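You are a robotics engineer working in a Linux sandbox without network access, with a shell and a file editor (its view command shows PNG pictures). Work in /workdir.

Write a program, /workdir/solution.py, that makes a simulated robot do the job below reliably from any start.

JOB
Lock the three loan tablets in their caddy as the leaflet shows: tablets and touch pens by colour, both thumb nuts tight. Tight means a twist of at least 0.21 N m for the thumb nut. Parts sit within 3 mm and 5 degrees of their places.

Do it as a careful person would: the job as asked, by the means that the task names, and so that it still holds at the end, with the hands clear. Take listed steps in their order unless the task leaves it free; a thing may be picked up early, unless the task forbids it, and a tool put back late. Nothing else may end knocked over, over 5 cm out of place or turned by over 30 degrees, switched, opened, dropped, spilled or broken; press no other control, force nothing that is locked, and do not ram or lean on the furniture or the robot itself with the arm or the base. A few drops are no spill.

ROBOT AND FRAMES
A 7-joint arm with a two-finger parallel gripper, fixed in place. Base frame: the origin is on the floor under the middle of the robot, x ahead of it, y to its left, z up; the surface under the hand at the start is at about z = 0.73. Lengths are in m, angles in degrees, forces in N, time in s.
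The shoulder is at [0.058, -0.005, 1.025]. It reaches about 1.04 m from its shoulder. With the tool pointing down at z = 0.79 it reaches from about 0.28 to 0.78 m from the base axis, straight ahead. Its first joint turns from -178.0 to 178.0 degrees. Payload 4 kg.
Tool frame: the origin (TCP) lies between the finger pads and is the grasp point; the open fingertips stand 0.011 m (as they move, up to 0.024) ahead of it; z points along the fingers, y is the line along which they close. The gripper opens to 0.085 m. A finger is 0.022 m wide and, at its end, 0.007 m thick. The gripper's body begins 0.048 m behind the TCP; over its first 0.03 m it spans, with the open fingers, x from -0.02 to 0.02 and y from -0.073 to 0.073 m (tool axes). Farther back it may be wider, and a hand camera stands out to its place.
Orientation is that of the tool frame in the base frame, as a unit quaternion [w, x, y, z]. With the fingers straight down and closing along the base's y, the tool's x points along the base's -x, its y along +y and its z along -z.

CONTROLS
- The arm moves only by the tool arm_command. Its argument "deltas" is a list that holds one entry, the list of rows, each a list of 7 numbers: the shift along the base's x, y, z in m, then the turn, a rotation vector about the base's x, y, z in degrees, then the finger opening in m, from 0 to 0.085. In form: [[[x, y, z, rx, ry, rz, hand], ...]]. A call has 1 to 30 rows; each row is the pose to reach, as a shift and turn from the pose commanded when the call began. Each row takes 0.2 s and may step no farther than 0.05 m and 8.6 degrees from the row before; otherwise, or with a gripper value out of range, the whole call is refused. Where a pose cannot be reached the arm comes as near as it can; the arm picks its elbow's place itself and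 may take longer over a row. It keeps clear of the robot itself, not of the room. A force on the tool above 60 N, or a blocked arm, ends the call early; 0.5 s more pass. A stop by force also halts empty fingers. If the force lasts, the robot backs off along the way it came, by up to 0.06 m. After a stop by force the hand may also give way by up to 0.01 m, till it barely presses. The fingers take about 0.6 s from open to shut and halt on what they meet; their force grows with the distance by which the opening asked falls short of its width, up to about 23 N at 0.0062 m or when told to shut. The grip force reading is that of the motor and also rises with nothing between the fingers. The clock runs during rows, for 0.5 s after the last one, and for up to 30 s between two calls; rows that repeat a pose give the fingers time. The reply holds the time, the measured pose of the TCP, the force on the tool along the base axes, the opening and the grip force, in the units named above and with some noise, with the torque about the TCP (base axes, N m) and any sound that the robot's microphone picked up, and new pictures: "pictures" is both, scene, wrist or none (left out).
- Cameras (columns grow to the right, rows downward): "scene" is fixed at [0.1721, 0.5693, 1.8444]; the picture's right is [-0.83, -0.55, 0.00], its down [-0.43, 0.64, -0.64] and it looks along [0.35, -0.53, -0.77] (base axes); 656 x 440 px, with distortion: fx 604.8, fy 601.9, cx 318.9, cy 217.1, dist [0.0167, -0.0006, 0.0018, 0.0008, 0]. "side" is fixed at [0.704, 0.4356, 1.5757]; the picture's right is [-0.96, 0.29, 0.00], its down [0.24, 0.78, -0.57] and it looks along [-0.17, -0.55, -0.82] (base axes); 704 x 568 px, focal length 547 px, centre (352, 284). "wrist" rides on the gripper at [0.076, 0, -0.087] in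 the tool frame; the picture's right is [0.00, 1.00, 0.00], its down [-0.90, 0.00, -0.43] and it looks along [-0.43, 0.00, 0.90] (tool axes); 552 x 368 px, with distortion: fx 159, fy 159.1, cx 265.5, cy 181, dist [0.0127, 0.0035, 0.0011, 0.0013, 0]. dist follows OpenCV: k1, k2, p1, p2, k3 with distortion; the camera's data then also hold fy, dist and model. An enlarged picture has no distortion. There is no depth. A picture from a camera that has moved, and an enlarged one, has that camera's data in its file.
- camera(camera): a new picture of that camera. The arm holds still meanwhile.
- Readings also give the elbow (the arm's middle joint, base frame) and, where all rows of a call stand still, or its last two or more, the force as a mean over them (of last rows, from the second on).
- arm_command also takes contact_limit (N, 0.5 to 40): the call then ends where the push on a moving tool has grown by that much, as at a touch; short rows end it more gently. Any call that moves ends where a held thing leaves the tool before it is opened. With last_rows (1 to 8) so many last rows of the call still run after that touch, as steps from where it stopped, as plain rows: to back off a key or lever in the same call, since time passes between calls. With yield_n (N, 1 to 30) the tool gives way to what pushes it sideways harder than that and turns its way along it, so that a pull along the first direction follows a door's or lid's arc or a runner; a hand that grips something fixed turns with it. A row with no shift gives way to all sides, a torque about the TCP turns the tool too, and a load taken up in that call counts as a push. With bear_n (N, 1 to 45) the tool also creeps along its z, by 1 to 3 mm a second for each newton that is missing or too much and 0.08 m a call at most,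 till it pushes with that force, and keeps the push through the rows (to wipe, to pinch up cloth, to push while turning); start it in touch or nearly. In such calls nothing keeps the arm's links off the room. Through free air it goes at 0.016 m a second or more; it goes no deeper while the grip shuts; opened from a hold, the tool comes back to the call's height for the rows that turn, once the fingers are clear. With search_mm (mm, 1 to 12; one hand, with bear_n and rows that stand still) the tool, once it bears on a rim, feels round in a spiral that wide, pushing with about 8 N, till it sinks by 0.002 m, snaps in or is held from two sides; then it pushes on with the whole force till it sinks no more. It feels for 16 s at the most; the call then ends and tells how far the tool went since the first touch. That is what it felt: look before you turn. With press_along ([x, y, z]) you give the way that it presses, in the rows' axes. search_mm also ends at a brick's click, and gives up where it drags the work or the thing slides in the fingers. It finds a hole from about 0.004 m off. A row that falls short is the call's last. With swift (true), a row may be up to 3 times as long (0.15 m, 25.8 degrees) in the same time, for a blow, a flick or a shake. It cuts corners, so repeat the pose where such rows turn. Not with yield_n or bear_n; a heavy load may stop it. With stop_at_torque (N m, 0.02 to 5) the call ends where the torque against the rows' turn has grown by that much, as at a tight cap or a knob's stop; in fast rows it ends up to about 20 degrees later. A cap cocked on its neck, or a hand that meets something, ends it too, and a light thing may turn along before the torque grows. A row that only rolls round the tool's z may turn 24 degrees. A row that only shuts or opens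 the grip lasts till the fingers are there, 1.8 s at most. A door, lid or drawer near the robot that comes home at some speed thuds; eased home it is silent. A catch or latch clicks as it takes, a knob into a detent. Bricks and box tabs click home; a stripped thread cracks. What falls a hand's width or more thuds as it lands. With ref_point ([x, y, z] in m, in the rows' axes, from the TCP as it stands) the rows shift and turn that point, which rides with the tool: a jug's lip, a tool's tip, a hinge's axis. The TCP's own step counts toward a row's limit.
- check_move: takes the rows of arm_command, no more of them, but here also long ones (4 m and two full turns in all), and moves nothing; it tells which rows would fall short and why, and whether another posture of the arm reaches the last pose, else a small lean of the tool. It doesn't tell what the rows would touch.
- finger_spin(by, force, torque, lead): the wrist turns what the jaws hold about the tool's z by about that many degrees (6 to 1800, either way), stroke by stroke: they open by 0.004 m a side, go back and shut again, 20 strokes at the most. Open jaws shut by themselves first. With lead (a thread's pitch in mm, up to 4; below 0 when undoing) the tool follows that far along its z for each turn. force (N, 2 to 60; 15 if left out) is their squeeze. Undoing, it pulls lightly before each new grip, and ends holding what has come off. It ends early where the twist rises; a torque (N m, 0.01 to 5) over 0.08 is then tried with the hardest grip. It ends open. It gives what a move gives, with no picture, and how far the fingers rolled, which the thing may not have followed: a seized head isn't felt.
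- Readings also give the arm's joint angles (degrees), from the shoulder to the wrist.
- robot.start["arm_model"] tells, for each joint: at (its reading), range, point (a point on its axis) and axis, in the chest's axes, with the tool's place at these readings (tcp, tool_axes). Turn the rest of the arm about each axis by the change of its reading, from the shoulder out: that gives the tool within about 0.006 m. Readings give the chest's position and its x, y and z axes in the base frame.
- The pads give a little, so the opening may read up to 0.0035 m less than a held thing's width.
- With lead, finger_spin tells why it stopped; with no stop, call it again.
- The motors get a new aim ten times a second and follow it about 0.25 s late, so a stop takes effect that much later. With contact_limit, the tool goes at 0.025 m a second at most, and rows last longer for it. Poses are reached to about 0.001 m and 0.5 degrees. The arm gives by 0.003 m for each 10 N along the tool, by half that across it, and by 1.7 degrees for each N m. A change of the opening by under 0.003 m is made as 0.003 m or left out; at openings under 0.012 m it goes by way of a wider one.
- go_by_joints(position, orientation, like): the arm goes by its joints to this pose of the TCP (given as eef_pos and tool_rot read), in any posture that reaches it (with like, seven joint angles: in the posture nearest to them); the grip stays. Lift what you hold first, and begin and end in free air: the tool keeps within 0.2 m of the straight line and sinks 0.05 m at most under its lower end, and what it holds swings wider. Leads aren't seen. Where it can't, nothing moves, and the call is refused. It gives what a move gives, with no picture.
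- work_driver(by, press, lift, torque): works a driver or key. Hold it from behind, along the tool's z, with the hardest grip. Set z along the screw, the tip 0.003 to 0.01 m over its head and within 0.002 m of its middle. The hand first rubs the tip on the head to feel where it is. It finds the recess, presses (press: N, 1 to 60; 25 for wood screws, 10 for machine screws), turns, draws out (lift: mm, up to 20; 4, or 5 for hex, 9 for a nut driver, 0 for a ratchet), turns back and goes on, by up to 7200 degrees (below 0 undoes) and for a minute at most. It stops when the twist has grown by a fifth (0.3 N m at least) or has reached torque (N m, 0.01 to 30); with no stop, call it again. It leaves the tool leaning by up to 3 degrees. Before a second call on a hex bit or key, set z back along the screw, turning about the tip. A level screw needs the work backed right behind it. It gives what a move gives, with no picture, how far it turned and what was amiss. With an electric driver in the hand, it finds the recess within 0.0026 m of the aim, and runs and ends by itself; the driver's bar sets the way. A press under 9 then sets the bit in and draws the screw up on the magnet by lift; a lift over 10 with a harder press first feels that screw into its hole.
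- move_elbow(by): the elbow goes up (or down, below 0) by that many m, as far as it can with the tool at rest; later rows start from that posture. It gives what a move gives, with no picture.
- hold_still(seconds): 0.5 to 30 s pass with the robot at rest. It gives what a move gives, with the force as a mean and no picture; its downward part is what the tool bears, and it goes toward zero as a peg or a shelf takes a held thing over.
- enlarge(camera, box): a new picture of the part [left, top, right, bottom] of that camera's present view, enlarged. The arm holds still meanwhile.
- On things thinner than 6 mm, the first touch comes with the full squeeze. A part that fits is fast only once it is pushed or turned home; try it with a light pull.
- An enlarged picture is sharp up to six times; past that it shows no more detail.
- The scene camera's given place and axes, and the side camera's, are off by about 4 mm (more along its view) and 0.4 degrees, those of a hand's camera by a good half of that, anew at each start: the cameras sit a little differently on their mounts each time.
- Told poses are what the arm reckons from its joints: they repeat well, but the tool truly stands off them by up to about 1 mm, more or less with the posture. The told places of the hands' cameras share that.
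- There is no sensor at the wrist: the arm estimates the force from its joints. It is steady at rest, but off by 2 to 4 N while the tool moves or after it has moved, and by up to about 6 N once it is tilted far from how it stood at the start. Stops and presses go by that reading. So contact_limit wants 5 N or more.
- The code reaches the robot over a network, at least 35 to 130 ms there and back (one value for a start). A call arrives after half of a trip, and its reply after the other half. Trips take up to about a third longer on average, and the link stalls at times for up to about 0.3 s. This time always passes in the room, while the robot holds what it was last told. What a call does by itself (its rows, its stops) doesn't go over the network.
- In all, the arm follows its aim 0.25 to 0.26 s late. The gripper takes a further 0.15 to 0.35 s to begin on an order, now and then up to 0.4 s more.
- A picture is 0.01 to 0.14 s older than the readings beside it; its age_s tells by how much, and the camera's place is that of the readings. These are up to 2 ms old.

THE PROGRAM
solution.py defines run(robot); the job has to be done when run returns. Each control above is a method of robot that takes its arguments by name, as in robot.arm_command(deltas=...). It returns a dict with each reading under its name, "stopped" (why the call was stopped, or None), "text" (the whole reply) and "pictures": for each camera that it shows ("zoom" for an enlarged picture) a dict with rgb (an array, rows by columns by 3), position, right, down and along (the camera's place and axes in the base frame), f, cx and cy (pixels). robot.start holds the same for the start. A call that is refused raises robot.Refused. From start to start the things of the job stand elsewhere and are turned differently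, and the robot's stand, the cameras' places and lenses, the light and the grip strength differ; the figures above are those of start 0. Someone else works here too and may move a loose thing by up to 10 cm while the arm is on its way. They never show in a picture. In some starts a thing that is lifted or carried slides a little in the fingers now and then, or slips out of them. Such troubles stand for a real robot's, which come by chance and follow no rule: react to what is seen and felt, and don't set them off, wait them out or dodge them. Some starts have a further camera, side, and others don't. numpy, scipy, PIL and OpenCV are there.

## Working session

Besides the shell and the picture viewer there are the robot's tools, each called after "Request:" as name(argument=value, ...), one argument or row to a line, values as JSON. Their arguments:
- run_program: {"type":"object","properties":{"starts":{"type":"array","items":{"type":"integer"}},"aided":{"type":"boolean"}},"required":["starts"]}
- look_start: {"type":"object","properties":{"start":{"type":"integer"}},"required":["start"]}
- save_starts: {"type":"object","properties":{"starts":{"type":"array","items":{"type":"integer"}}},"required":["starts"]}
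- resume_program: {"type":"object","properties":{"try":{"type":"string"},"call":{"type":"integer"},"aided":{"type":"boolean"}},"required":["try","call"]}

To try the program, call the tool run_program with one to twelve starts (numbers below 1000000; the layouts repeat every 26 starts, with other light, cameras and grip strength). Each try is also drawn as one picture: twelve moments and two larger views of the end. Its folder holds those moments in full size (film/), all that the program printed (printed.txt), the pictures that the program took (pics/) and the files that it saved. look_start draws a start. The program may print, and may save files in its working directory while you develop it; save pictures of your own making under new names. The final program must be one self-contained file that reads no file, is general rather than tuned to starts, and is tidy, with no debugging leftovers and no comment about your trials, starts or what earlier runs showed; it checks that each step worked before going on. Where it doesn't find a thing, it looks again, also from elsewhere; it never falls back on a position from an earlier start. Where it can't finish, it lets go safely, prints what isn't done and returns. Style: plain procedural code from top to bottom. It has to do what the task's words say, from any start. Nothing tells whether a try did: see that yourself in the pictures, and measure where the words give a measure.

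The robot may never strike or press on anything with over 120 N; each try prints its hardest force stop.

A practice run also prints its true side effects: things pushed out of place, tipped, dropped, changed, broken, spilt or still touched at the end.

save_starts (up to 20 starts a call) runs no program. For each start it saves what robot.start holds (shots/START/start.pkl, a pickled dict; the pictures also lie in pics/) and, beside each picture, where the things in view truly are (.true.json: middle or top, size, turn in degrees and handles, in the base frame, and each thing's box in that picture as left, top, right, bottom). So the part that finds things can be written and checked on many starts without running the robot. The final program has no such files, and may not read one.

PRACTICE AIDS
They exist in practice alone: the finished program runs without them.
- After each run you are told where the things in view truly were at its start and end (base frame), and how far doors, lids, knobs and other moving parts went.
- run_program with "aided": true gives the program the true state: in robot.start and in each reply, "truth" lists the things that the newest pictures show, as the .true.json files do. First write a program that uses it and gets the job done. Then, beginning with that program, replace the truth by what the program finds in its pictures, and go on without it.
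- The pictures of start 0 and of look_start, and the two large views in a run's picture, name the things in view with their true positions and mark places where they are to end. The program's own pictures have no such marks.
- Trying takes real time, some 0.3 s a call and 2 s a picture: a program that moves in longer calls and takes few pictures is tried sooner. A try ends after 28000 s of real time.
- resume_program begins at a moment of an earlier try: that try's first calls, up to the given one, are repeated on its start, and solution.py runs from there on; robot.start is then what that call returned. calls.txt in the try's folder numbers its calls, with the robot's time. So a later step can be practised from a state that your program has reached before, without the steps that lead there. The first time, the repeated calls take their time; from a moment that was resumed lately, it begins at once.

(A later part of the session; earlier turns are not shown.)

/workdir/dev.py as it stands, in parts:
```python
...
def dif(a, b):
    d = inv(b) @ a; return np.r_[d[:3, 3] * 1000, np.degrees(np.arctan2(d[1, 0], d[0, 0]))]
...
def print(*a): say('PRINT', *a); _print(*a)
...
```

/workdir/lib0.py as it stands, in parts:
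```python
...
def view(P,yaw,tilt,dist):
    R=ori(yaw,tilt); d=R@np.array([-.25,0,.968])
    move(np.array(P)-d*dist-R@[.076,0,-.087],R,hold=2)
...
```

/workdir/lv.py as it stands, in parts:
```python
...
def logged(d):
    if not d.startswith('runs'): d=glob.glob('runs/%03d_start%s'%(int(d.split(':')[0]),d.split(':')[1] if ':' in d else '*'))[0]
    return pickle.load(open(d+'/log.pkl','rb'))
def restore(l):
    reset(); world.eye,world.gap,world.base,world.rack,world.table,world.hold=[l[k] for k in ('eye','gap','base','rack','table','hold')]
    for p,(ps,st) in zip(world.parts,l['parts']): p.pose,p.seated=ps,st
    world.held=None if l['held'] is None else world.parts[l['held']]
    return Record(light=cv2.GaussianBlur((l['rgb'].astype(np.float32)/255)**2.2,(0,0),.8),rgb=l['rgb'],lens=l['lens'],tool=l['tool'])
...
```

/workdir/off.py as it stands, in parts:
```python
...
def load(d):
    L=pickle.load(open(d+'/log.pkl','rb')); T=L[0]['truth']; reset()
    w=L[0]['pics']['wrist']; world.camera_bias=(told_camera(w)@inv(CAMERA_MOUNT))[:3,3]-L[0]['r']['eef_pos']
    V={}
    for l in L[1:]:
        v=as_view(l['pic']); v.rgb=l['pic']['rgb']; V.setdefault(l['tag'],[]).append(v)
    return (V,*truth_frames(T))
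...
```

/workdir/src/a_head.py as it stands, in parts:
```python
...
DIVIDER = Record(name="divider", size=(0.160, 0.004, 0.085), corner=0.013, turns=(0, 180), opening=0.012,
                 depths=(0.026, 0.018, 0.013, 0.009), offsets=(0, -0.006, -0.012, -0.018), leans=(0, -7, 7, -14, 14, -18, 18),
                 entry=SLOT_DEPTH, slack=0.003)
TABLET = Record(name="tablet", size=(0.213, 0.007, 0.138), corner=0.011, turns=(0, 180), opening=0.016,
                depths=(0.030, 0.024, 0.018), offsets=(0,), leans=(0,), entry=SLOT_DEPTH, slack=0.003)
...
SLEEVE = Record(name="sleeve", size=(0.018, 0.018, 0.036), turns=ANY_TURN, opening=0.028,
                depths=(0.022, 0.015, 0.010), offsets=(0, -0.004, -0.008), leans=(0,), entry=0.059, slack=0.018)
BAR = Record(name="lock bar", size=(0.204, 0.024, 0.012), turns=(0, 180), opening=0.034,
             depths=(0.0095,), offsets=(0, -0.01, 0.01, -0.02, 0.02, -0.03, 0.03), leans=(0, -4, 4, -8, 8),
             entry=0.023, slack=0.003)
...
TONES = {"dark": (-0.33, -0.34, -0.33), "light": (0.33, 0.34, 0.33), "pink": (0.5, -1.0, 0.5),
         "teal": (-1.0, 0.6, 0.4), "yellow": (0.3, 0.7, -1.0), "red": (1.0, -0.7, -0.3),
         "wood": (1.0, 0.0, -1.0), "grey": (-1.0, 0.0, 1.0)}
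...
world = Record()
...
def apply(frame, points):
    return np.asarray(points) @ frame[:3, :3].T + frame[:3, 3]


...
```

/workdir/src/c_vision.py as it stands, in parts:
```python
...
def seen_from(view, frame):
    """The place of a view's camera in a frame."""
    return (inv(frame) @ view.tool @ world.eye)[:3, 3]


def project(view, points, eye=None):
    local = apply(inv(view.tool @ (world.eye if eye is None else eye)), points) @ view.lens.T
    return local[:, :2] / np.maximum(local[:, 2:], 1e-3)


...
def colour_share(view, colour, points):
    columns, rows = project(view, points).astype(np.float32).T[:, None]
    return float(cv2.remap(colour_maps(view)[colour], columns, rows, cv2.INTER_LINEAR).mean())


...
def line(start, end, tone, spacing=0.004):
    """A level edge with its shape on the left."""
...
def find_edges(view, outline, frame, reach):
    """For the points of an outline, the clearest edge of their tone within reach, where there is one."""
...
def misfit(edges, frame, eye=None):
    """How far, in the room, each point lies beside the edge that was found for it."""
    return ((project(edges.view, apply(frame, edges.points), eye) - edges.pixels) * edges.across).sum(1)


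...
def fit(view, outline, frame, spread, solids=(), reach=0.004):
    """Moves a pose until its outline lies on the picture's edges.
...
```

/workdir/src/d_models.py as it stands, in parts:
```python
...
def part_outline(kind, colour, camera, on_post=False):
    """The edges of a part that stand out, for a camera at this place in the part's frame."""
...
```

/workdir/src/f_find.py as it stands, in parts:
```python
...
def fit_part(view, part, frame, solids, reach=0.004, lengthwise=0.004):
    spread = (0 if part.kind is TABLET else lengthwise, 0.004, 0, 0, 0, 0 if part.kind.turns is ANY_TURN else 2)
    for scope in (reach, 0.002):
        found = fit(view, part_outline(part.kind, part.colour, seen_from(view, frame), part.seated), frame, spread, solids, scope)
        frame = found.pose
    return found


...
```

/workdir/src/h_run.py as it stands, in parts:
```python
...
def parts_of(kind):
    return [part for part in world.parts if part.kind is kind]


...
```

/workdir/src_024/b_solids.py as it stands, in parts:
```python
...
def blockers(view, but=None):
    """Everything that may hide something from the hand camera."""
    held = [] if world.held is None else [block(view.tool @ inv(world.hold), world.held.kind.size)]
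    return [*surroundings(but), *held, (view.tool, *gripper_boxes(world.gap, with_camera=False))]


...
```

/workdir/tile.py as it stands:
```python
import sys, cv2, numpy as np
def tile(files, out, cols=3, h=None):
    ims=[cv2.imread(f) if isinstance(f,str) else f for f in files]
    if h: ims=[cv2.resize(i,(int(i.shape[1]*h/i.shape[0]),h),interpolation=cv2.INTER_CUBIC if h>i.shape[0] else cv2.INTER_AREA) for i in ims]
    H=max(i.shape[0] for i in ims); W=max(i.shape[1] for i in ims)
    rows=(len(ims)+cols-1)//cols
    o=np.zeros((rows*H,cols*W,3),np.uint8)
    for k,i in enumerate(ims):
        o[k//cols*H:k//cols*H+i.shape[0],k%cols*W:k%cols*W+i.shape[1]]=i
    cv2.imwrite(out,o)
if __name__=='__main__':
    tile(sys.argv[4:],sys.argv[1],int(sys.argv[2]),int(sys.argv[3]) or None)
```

View /workdir/pics/t.png

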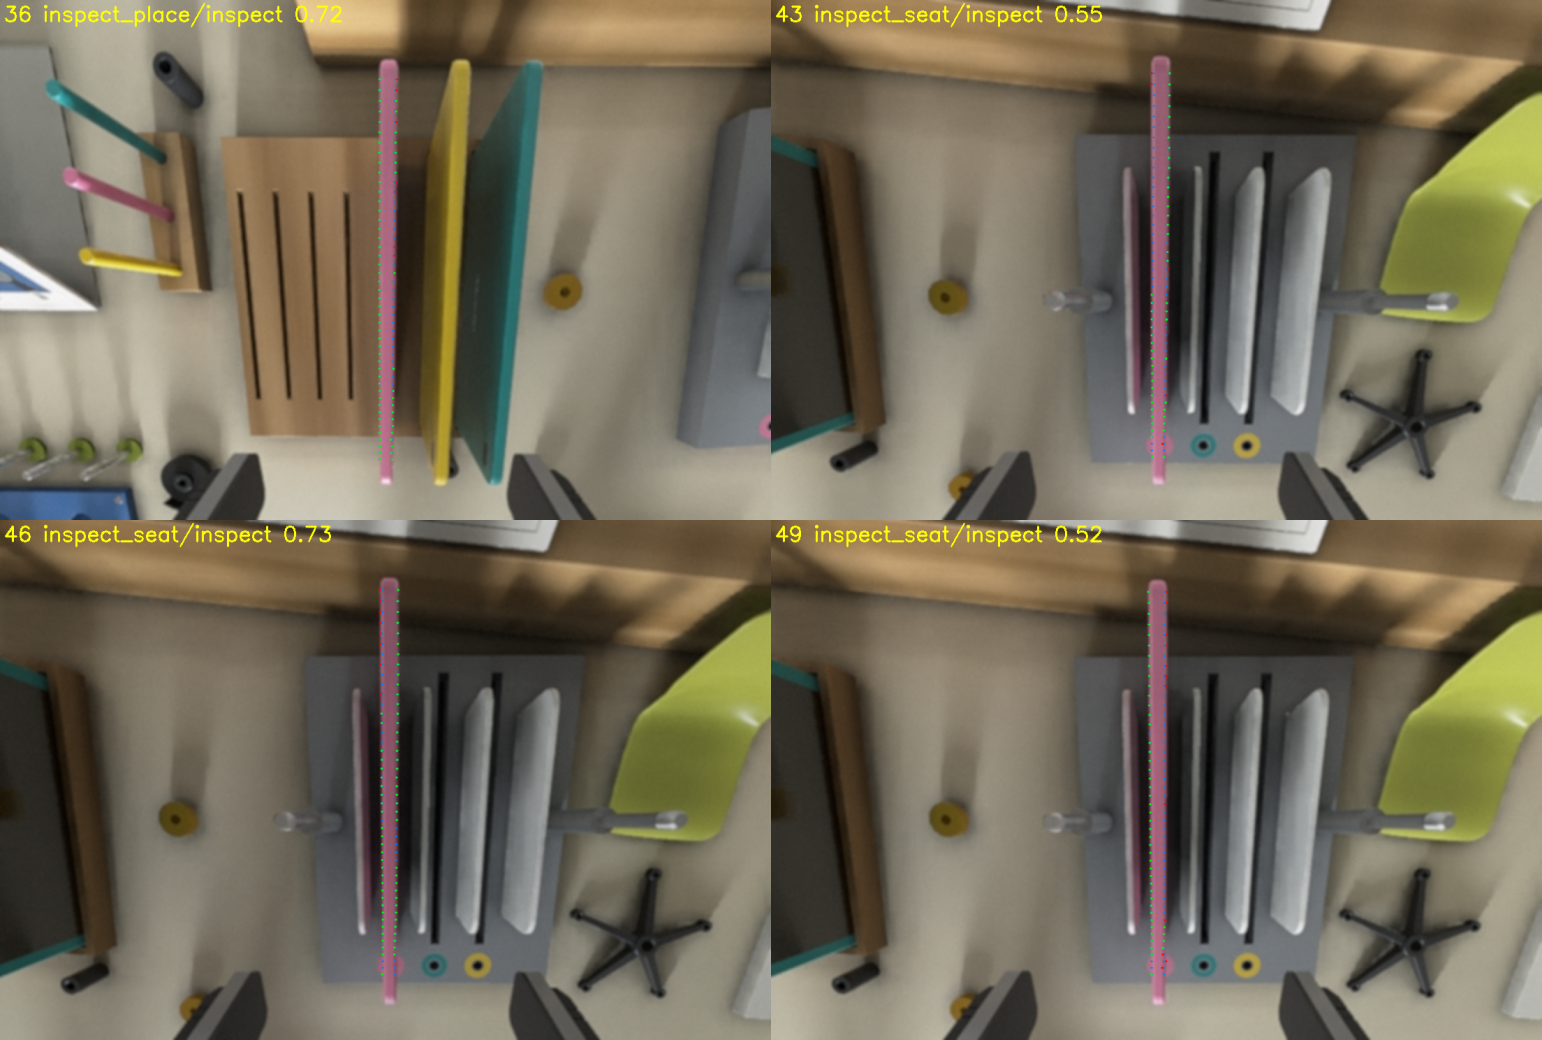

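```bash
cd /workdir; export OMP_NUM_THREADS=1 OPENBLAS_NUM_THREADS=1; cat > te.py <<'EOF'
from lv import *
ims=[]
for s in (3,40,39,10,22):
    L=logged('35:%d'%s)
    for line_ in open('runs/035_start%d/dev.txt'%s):
        if 'ENDVIEW' in line_:
            n=int(line_.split()[2]); l=L[n]
            if L[n-1]['tag']!=l['tag'] : continue
            v=restore(l); kind=world.held.kind; frame=v.tool@inv(world.hold)
            im=cv2.resize(v.rgb[:,:,::-1],None,fx=2,fy=2,interpolation=cv2.INTER_CUBIC)
            cam=seen_from(v,frame); Lx,W,H=kind.size; c=kind.corner
            aside,above=Lx/2-c-cam[0],cam[2]-H+c; sl=np.arctan2(aside,above)+np.arcsin(c/np.hypot(aside,above))
            p=project(v,apply(frame,[(Lx/2-c+c*np.cos(sl),y,H-c+c*np.sin(sl)) for y in (-0.006,-0.003,0.003,0.006)]))*2
            cv2.line(im,tuple(p[0].astype(int)),tuple(p[1].astype(int)),(0,0,255),2); cv2.line(im,tuple(p[2].astype(int)),tuple(p[3].astype(int)),(0,0,255),2)
            m=p.mean(0).astype(int); im=np.pad(im,((200,200),(200,200),(0,0)))[m[1]+50:m[1]+350,m[0]+50:m[0]+350].copy()
            cv2.putText(im,'%d/%d %s'%(s,n,line_.split('TRUE')[1].split(']')[0]),(2,20),0,.55,(0,255,0),2); ims.append(im)
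tile(ims,'pics/t.png',7,220)
EOF
python3 te.py
```

```text
(no output)
```

View /workdir/pics/t.png

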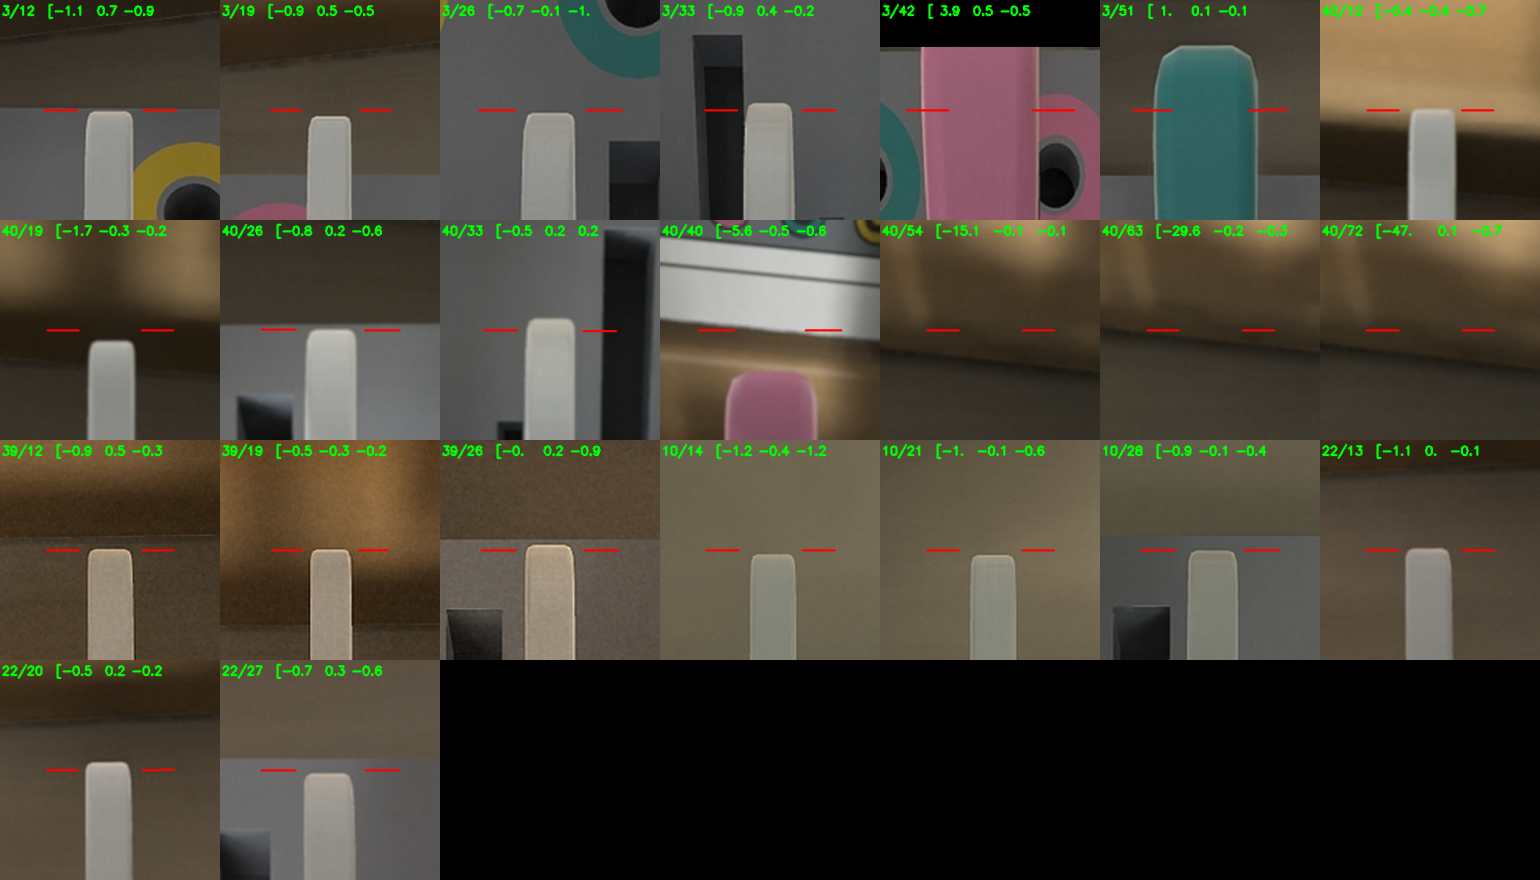

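```bash
cd /workdir; export OMP_NUM_THREADS=1 OPENBLAS_NUM_THREADS=1; cat off.py | head -40; python3 - <<'EOF'
import json,glob
t=json.load(open(glob.glob('/workdir/shots/0/pics/*scene*.true.json')[0]))
t=t if isinstance(t,list) else t.get('things',t)
for x in t:
    if x['name'] in ('loan tablet','divider','touch pen','spacer sleeve','lock bar','thumb nut'): print(x)
EOF
```

```text
import pickle,glob,sys,time
exec(''.join(open(f).read() for f in sorted(glob.glob('/workdir/src/[a-z]_*.py'))))
from tile import tile
np.set_printoptions(precision=2,suppress=True,linewidth=200)
def dif(a,b):
    d=inv(b)@a; return np.r_[d[:3,3]*1000,np.degrees(np.arctan2(d[1,0],d[0,0]))]
def truth_frames(T):
    g=lambda n:[t for t in T if t['name']==n]
    b=g('caddy base')[0]; tb=pose(*b['centre'][:2],.756,b['yaw']+90)@pose(.014)
    tabs=g('loan tablet'); tr=pose(*np.mean([t['centre'] for t in tabs],0)[:2],.73,(tabs[0]['yaw']+180)%180-90)
    return g,tb,tr
def reset():
    world.eye=CAMERA_MOUNT.copy(); world.table=TABLE; world.rack=world.base=world.held=world.hold=None; world.parts=list_parts(); world.gap=world.opening=WIDE
def load(d):
    L=pickle.load(open(d+'/log.pkl','rb')); T=L[0]['truth']; reset()
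    w=L[0]['pics']['wrist']; world.camera_bias=(told_camera(w)@inv(CAMERA_MOUNT))[:3,3]-L[0]['r']['eef_pos']
    V={}
    for l in L[1:]:
        v=as_view(l['pic']); v.rgb=l['pic']['rgb']; V.setdefault(l['tag'],[]).append(v)
    return (V,*truth_frames(T))
def draw(v,outline,frame,solids=(),k=2,col=(0,255,0),im=None):
    if im is None: im=cv2.resize(v.rgb[:,:,::-1],None,fx=k,fy=k,interpolation=cv2.INTER_CUBIC)
    P=apply(frame,outline[:,:3]); s=in_sight(v,P,solids)
    for q,o in zip(project(v,P),s):
        if abs(q).max()<3000: cv2.circle(im,(int((k*q[0]+(k-1)/2)*8),int((k*q[1]+(k-1)/2)*8)),7,col if o else (0,0,255),-1,cv2.LINE_AA,3)
    return im
{'name': 'loan tablet', 'centre': [0.605, -0.017, 0.803], 'size': [0.007, 0.213, 0.138], 'yaw': -90.0, 'tilt': 0, 'foot_top_z': [0.734, 0.872], 'box': [262, 227, 350, 307]}
{'name': 'loan tablet', 'centre': [0.605, 0.015, 0.803], 'size': [0.007, 0.213, 0.138], 'yaw': -90.0, 'tilt': 0, 'foot_top_z': [0.734, 0.872], 'box': [252, 237, 342, 318]}
{'name': 'loan tablet', 'centre': [0.605, 0.048, 0.803], 'size': [0.007, 0.213, 0.138], 'yaw': -90.0, 'tilt': 0, 'foot_top_z': [0.734, 0.872], 'box': [242, 248, 332, 330]}
{'name': 'divider', 'centre': [0.605, 0.08, 0.776], 'size': [0.004, 0.16, 0.085], 'yaw': -90.0, 'tilt': 0, 'foot_top_z': [0.734, 0.819], 'box': [245, 281, 311, 335]}
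{'name': 'divider', 'centre': [0.605, 0.107, 0.776], 'size': [0.004, 0.16, 0.085], 'yaw': -90.0, 'tilt': 0, 'foot_top_z': [0.734, 0.819], 'box': [237, 291, 304, 345]}
{'name': 'divider', 'centre': [0.605, 0.134, 0.776], 'size': [0.004, 0.16, 0.085], 'yaw': -90.0, 'tilt': 0, 'foot_top_z': [0.734, 0.819], 'box': [228, 300, 296, 355]}
{'name': 'divider', 'centre': [0.605, 0.161, 0.776], 'size': [0.004, 0.16, 0.085], 'yaw': -90.0, 'tilt': 0, 'foot_top_z': [0.734, 0.819], 'box': [220, 310, 288, 366]}
{'name': 'touch pen', 'centre': [0.63, 0.22, 0.789], 'size': [0.009, 0.009, 0.11], 'yaw': -90.0, 'tilt': 0, 'foot_top_z': [0.734, 0.844], 'box': [218, 337, 228, 364]}
{'name': 'touch pen', 'centre': [0.67, 0.22, 0.789], 'size': [0.009, 0.009, 0.11], 'yaw': -90.0, 'tilt': 0, 'foot_top_z': [0.734, 0.844], 'box': [201, 326, 213, 353]}
{'name': 'touch pen', 'centre': [0.71, 0.22, 0.789], 'size': [0.009, 0.009, 0.11], 'yaw': -90.0, 'tilt': 0, 'foot_top_z': [0.734, 0.844], 'box': [184, 316, 198, 343]}
{'name': 'lock bar', 'centre': [0.652, -0.162, 0.736], 'size': [0.204, 0.024, 0.012], 'yaw': 9.0, 'tilt': 0, 'foot_top_z': [0.73, 0.742], 'box': [283, 215, 368, 253]}
{'name': 'spacer sleeve', 'centre': [0.744, 0.222, 0.748], 'size': [0.018, 0.018, 0.036], 'yaw': 137.0, 'tilt': 0, 'foot_top_z': [0.73, 0.766], 'box': [176, 326, 188, 343]}
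{'name': 'spacer sleeve', 'centre': [0.739, 0.18, 0.748], 'size': [0.018, 0.018, 0.036], 'yaw': -32.0, 'tilt': 0, 'foot_top_z': [0.73, 0.766], 'box': [192, 312, 203, 329]}
{'name': 'thumb nut', 'centre': [0.429, -0.193, 0.737], 'size': [0.03, 0.03, 0.014], 'yaw': 105.0, 'tilt': 0, 'foot_top_z': [0.73, 0.744], 'box': [410, 261, 424, 274]}
{'name': 'thumb nut', 'centre': [0.445, -0.104, 0.737], 'size': [0.03, 0.03, 0.014], 'yaw': -85.0, 'tilt': 0, 'foot_top_z': [0.73, 0.744], 'box': [384, 285, 399, 300]}
```

```bash
cd /workdir; export OMP_NUM_THREADS=1 OPENBLAS_NUM_THREADS=1; cat > tend.py <<'EOF'
from lv import *
NAMES={'divider':'divider','tablet':'loan tablet'}
def endline(kind,tone,camera,end,corner):
    length,width,height=kind.size
    aside,above=length/2-corner-end*camera[0],camera[2]-height+corner
    slant=np.arctan2(aside,above)+np.arcsin(corner/np.hypot(aside,above))
    x,z=end*(length/2-corner+corner*np.cos(slant)),height-corner+corner*np.sin(slant)
    return line((x,-0.2*end*width,z),(x,0.2*end*width,z),tone,width/30),np.degrees(slant)
rows=[]
for d in sorted(glob.glob('runs/035_start*')+glob.glob('runs/033_start*')):
    L=logged(d)
    for n,l in enumerate(L):
        if l['tag']!='inspect_place/inspect' or not l['fits']: continue
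        s,o,f,e=l['fits'][0]
        if abs(o[0,2]-0.138)>1e-4 or s<0.5: continue
        v=restore(l); cam=seen_from(v,f)
        tone=[k for k,t in TONES.items() if np.allclose(t,o[0,9:])][0]
        out=[]
        for end in (-1,1):
            ol,sl=endline(TABLET,tone,cam,end,0.011)
            ed=find_edges(v,ol,f,0.006)
            out+= [sl, -1000*np.median(misfit(ed,f)) if len(ed.points) else np.nan]
        rows.append(out); print(d[5:],n,tone,np.round(out,1),'sum %.1f'%(out[1]+out[3]))
EOF
python3 tend.py | head -60
```

```text
033_start28 28 pink [28.2 -0.3 28.3  1.5] sum 1.2
033_start28 33 teal [28.2  0.6 28.3  1.5] sum 2.0
033_start28 38 yellow [28.1  0.4 28.4  0.3] sum 0.7
033_start30 34 pink [28.5 -0.7 27.8  1.2] sum 0.6
033_start30 39 teal [28.7  0.4 27.6  1.3] sum 1.7
033_start30 44 yellow [28.5 -4.8 27.7 -0.1] sum -4.9
033_start32 28 pink [28.3 -2.9 27.7  1.3] sum -1.6
033_start32 34 teal [28.4  0.7 27.8  1.4] sum 2.2
033_start32 40 yellow [28.1 -3.4 27.9 -0.1] sum -3.5
033_start34 29 pink [28.7  0.2 29.1  1.3] sum 1.5
033_start34 34 teal [28.7  0.7 29.1  1.4] sum 2.1
033_start34 39 yellow [28.6  0.5 29.1 -0.1] sum 0.3
033_start35 28 pink [28.8  0.1 28.1  1.7] sum 1.8
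033_start35 36 teal [28.6  0.1 28.3  1.6] sum 1.7
033_start35 41 yellow [28.7 -2.9 28.1  0.4] sum -2.5
033_start37 28 pink [28.2 -0.2 26.9  1.1] sum 0.9
033_start37 33 teal [28.2 -0.2 27.   0.9] sum 0.7
033_start37 38 yellow [28.3 -2.8 26.9 -0.1] sum -2.9
033_start38 28 pink [28.  -0.8 27.8  1.7] sum 0.9
033_start38 33 teal [27.9 -0.4 27.9  2.2] sum 1.9
033_start38 38 yellow [27.9 -0.3 27.8  0.9] sum 0.6
033_start39 31 pink [28.3 -0.2 27.3  1.1] sum 0.9
033_start39 36 teal [28.2  0.9 27.4  1.3] sum 2.2
033_start39 41 yellow [28.  -4.6 27.4 -0. ] sum -4.6
033_start42 30 pink [28.4 -0.1 27.8  1.4] sum 1.3
033_start42 35 teal [28.3  0.2 27.8  1.4] sum 1.6
033_start42 41 yellow [28.3 -4.1 27.9 -0. ] sum -4.1
033_start43 28 pink [28.8 -0.5 28.1  1.7] sum 1.2
033_start43 33 teal [28.8  0.7 28.   1.6] sum 2.3
033_start43 38 yellow [28.8 -3.5 27.9  0.3] sum -3.2
033_start45 29 pink [28.5  0.1 26.2  2. ] sum 2.1
033_start45 41 teal [28.4  1.  26.3  1.9] sum 2.9
033_start45 46 yellow [28.4 -3.6 26.2  0.5] sum -3.1
035_start3 36 pink [28.4 -3.  28.4  1.3] sum -1.6
035_start3 38 pink [28.6 -0.6 28.3 -1.2] sum -1.7
035_start3 47 teal [28.4 -0.7 28.5  1.6] sum 0.8
035_start40 36 pink [26.9  1.4 28.8 -3.5] sum -2.1
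035_start40 50 pink [28.2  4.9 27.8 -6.5] sum -1.7
```

```bash
cd /workdir; export OMP_NUM_THREADS=1 OPENBLAS_NUM_THREADS=1; cat > tseat.py <<'EOF'
from lv import *
NAMES={'divider':'divider','tablet':'loan tablet'}
def ridge(view,kind,tone,frame):
    length,width,height=kind.size
    out=[]
    for y in (-1,0,1):
        c,r=project(view,apply(frame,[(x,y*(width/2+0.0015),height) for x in np.linspace(-0.4,0.4,21)*length])).astype(np.float32).T[:,None]
        out.append(np.log(cv2.remap(view.light,c,r,cv2.INTER_LINEAR)[0]+0.01)@TONES[tone])
    return np.median(out[1]-out[0]),np.median(out[1]-out[2])
res=[]
for d in sorted(glob.glob('runs/035_start*')+glob.glob('runs/033_start*')+glob.glob('runs/029_start*')):
    L=logged(d)
    for n,l in enumerate(L):
        if not l['tag'].endswith('/inspect') or not l['fits']: continue
        s,o,f,e=l['fits'][0]
        kind=TABLET if abs(o[0,2]-0.138)<1e-4 else DIVIDER if abs(o[0,2]-0.085)<1e-4 else None
        if kind is None: continue
        v=restore(l)
        tone=[k for k,t in TONES.items() if np.allclose(t,o[0,9:])][0]
        c=apply(f,(0,0,kind.size[2]/2)); ts=[t for t in l['truth'] if t['name']==NAMES[kind.name]]
        t=min(ts,key=lambda t:norm(t['centre']-c)); off=(t['centre']-c)@f[:3,:3]*1000
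        there=abs(off[1])<3 and abs(off[2])<4
        cs=colour_share(v,tone,apply(f,[(x,0,kind.size[2]) for x in np.linspace(-0.4,0.4,21)*kind.size[0]])) if kind is TABLET else 0
        res.append((kind.name,l['tag'][:13],there,s,min(ridge(v,kind,tone,f)),cs,d[5:],n,tone,off))
for kind in ('divider','tablet'):
  for tag in ('inspect_place','inspect_seat/'):
    R=[r for r in res if r[0]==kind and r[1]==tag]
    P=np.array([r[3:6] for r in R if r[2]]); print(kind,tag,len(P),'share',np.percentile(P[:,0],[0,5,25,50]),'ridge',np.percentile(P[:,1],[0,5,25,50]),'col',np.percentile(P[:,2],[0,5,25,50]))
    for r in R:
        if not r[2]: print('    absent',np.round(r[3:6],2),r[6:])
EOF
python3 tseat.py
```

```text
divider inspect_place 107 share [0.87 1.   1.   1.  ] ridge [1.12 1.25 1.37 1.79] col [0. 0. 0. 0.]
    absent [ 0.33 -0.05  0.  ] ('029_start18', 16, 'light', array([ -0.8 , -15.47,  -0.98]))
    absent [ 0.28 -0.03  0.  ] ('029_start18', 19, 'light', array([  6.67, -19.86,  -0.98]))
    absent [ 0.44 -0.08  0.  ] ('029_start18', 22, 'light', array([  6.48, -15.35,  -0.98]))
    absent [ 0.27 -0.04  0.  ] ('029_start18', 25, 'light', array([-17.9 ,  20.54, -16.98]))
    absent [ 0.33 -0.07  0.  ] ('029_start18', 28, 'light', array([ -2.89, -15.42,  -0.98]))
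    absent [ 0.23 -0.04  0.  ] ('029_start18', 31, 'light', array([  8.09, -31.44,  -0.98]))
    absent [ 0.5  -0.27  0.  ] ('033_start30', 25, 'light', array([-10.31, -11.65,  17.62]))
    absent [0.58 0.04 0.  ] ('033_start30', 31, 'light', array([-18.67, -35.62,  -0.38]))
    absent [0.37 0.03 0.  ] ('033_start40', 40, 'light', array([ -0.8 , -23.75,  -0.6 ]))
    absent [ 0.38 -0.19  0.  ] ('033_start40', 43, 'light', array([  9.56, -30.77,  -0.6 ]))
    absent [0.87 1.24 0.  ] ('035_start22', 32, 'light', array([-3.98, -0.25, 11.33]))
    absent [0.87 1.27 0.  ] ('035_start22', 34, 'light', array([-4.22, -1.05, 11.33]))
    absent [0.87 1.23 0.  ] ('035_start22', 36, 'light', array([-4.32, -0.89, 11.33]))
    absent [0.67 1.1  0.  ] ('035_start22', 38, 'light', array([-4.04, -0.53, 12.33]))
    absent [0.64 1.32 0.  ] ('035_start22', 40, 'light', array([ 1.7 , -1.01, 12.33]))
    absent [0.73 1.29 0.  ] ('035_start22', 42, 'light', array([-4.35, -0.99, 12.33]))
divider inspect_seat/ 90 share [0.67 0.89 1.   1.  ] ridge [0.49 0.78 1.46 1.59] col [0. 0. 0. 0.]
    absent [0.45 0.03 0.  ] ('029_start18', 18, 'light', array([  -7.31, -121.61,   -0.98]))
    absent [0.43 0.03 0.  ] ('029_start18', 21, 'light', array([  -2.41, -121.61,   -0.98]))
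    absent [0.43 0.02 0.  ] ('029_start18', 24, 'light', array([   4.42, -122.02,   -0.98]))
    absent [ 0.41 -0.02  0.  ] ('029_start18', 27, 'light', array([   3.92, -114.24,   -0.98]))
    absent [0.48 0.03 0.  ] ('029_start18', 30, 'light', array([   3.14, -121.57,   -0.98]))
    absent [0.44 0.02 0.  ] ('029_start18', 33, 'light', array([   1.19, -121.96,   -0.98]))
    absent [0.6  0.03 0.  ] ('033_start30', 27, 'light', array([ -8.27, -36.5 ,  -0.38]))
    absent [ 0.59 -0.03  0.  ] ('033_start30', 30, 'light', array([-5.2 , 28.46, -0.38]))
    absent [0.6  0.02 0.  ] ('033_start30', 33, 'light', array([ 1.44, 34.82, -0.38]))
    absent [0.4  0.03 0.  ] ('033_start40', 39, 'light', array([-88.87,  72.25, -32.6 ]))
    absent [0.4  0.04 0.  ] ('033_start40', 42, 'light', array([-88.74,  72.43, -32.6 ]))
    absent [0.38 0.03 0.  ] ('033_start40', 45, 'light', array([-88.46,  72.6 , -32.6 ]))
tablet inspect_place 59 share [0.68 0.85 0.93 0.96] ridge [0.38 0.51 0.62 1.47] col [1. 1. 1. 1.]
    absent [0.36 0.1  0.  ] ('035_start40', 44, 'pink', array([-12.43, -33.4 ,  -0.07]))
tablet inspect_seat/ 117 share [0.52 0.72 0.82 0.88] ridge [0.29 0.41 0.53 1.26] col [1. 1. 1. 1.]
```

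```bash
cd /workdir; export OMP_NUM_THREADS=1 OPENBLAS_NUM_THREADS=1; cat > tbar.py <<'EOF'
from lv import *
for d in sorted(glob.glob('runs/033_start*')+glob.glob('runs/029_start*')):
    L=logged(d)
    for n,l in enumerate(L):
        if l['tag']!='inspect_seat/inspect' or not l['fits']: continue
        s,o,f,e=l['fits'][0]
        kind=BAR if abs(o[0,2]-0.012)<1e-4 else SLEEVE if abs(o[0,2]-0.036)<1e-4 else None
        if kind is None: continue
        v=restore(l); part=[p for p in parts_of(kind) if p.seated][-1]; seat=world.base@part.seat
        sol=blockers(v,part)
        a=fit_part(v,part,seat,sol)
        fr=seat
        for reach in (0.008,0.003):
            b=fit(v,part_outline(kind,None,seen_from(v,fr),True),fr,(0.002,0.002,0.005,0,3*(kind is BAR),2*(kind is BAR)),sol,reach); fr=b.pose
        r=inv(seat)@b.pose
        print(d[5:],n,kind.name,'%.2f'%a.share,dif(a.pose,seat),'| %.2f'%b.share,r[:3,3]*1000,'pitch %.1f'%np.degrees(np.arcsin(r[2,0])))
EOF
python3 tbar.py | grep -v sleeve;  python3 tbar.py | grep sleeve | head -20
```

```text
029_start1 88 lock bar 0.87 [ 0.14 -0.01  0.    0.26] | 0.81 [ 1.27 -0.    0.38] pitch -1.2
029_start10 92 lock bar 0.81 [ 0.66 -0.78  0.    0.04] | 0.82 [-0.5  -0.77  0.5 ] pitch 1.1
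029_start15 90 lock bar 0.88 [ 0.47 -0.34  0.   -0.01] | 0.85 [-1.15 -0.28  0.71] pitch 1.4
029_start20 95 lock bar 0.93 [ 0.27 -0.3   0.    0.16] | 0.94 [ 0.58 -0.26  0.92] pitch -0.9
029_start22 93 lock bar 0.85 [ 0.13  0.52  0.   -0.02] | 0.82 [1.18 0.55 0.54] pitch -1.5
029_start23 88 lock bar 0.85 [ 0.31 -0.44  0.    0.18] | 0.84 [ 0.55 -0.43 -0.06] pitch -0.3
029_start7 89 lock bar 0.94 [-0.91 -0.52  0.    0.19] | 0.94 [-0.4  -0.5   0.46] pitch -0.3
033_start28 87 lock bar 0.95 [ 0.63 -0.89  0.   -0.01] | 0.99 [ 0.82 -0.88  0.51] pitch -0.5
033_start30 88 lock bar 0.96 [-0.13  0.06  0.   -0.05] | 0.96 [0.   0.06 0.37] pitch -0.3
033_start34 83 lock bar 0.69 [-0.1   0.07  0.    0.11] | 0.88 [-0.81  0.38  6.66] pitch -3.7
033_start35 90 lock bar 0.90 [-1.13 -0.44  0.    0.07] | 0.84 [ 0.49 -0.35  0.98] pitch -1.3
033_start37 90 lock bar 0.85 [-0.46  0.23  0.    0.01] | 0.90 [-1.17  0.23  0.48] pitch 0.6
033_start38 87 lock bar 0.92 [ 0.74 -0.89  0.   -0.07] | 0.94 [-0.02 -0.86  0.55] pitch 0.6
033_start39 89 lock bar 0.84 [-0.6   0.27  0.    0.03] | 0.81 [-0.03  0.32  0.49] pitch -1.0
033_start42 94 lock bar 0.90 [-0.31 -0.41  0.   -0.03] | 0.93 [ 0.04 -0.35  0.83] pitch -1.0
033_start43 87 lock bar 0.94 [-0.88 -0.91  0.    0.  ] | 0.96 [-1.02 -0.89  0.64] pitch 0.5
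033_start45 92 lock bar 0.92 [-0.45 -0.12  0.   -0.12] | 0.91 [ 1.27 -0.06  1.71] pitch -1.2
029_start1 78 sleeve 1.00 [-0.17 -0.11  0.   -0.  ] | 1.00 [-0.17 -0.11 -0.05] pitch 0.0
029_start1 83 sleeve 1.00 [ 0.69 -0.31  0.   -0.  ] | 1.00 [ 0.7  -0.31 -0.39] pitch 0.0
029_start10 82 sleeve 1.00 [ 0.12 -0.02  0.   -0.  ] | 1.00 [ 0.11 -0.02  0.36] pitch 0.0
029_start10 87 sleeve 1.00 [ 0.71  0.    0.   -0.  ] | 1.00 [ 0.76  0.03 -1.83] pitch 0.0
029_start15 80 sleeve 1.00 [ 0.25 -0.44  0.    0.  ] | 1.00 [ 0.24 -0.44  0.13] pitch 0.0
029_start15 85 sleeve 1.00 [0.79 0.25 0.   0.  ] | 1.00 [0.78 0.24 0.15] pitch 0.0
029_start20 83 sleeve 0.97 [ 0.36 -0.23  0.    0.  ] | 0.97 [ 0.39 -0.25 -1.38] pitch 0.0
029_start20 88 sleeve 1.00 [ 0.62 -0.06  0.   -0.  ] | 1.00 [ 0.62 -0.06  0.52] pitch 0.0
029_start22 83 sleeve 1.00 [ 0.18 -0.26  0.   -0.  ] | 1.00 [ 0.2  -0.27 -0.59] pitch 0.0
029_start22 88 sleeve 1.00 [0.33 0.   0.   0.  ] | 1.00 [ 0.32 -0.   -0.03] pitch 0.0
029_start23 78 sleeve 1.00 [ 0.35 -0.25  0.   -0.  ] | 1.00 [ 0.41 -0.28 -2.24] pitch 0.0
029_start23 83 sleeve 1.00 [0.47 0.29 0.   0.  ] | 1.00 [ 0.47  0.29 -0.46] pitch 0.0
029_start7 79 sleeve 1.00 [ 0.51 -0.06  0.   -0.  ] | 1.00 [ 0.54 -0.1  -1.09] pitch 0.0
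029_start7 84 sleeve 1.00 [ 0.74 -0.49  0.   -0.  ] | 1.00 [ 0.74 -0.49 -0.03] pitch 0.0
033_start28 77 sleeve 1.00 [0.37 0.15 0.   0.  ] | 1.00 [0.37 0.15 0.07] pitch 0.0
033_start28 82 sleeve 1.00 [-0.2   0.07  0.   -0.  ] | 1.00 [-0.21  0.07  0.26] pitch 0.0
033_start30 78 sleeve 1.00 [ 0.48 -0.53  0.   -0.  ] | 1.00 [ 0.48 -0.53 -0.06] pitch 0.0
033_start30 83 sleeve 1.00 [0.31 0.01 0.   0.  ] | 1.00 [ 0.31  0.01 -0.02] pitch 0.0
033_start34 73 sleeve 1.00 [-0.11 -0.54  0.   -0.  ] | 1.00 [-0.08 -0.55 -0.75] pitch 0.0
033_start34 78 sleeve 1.00 [ 0.04 -0.06  0.    0.  ] | 1.00 [ 0.03 -0.06  0.08] pitch 0.0
```

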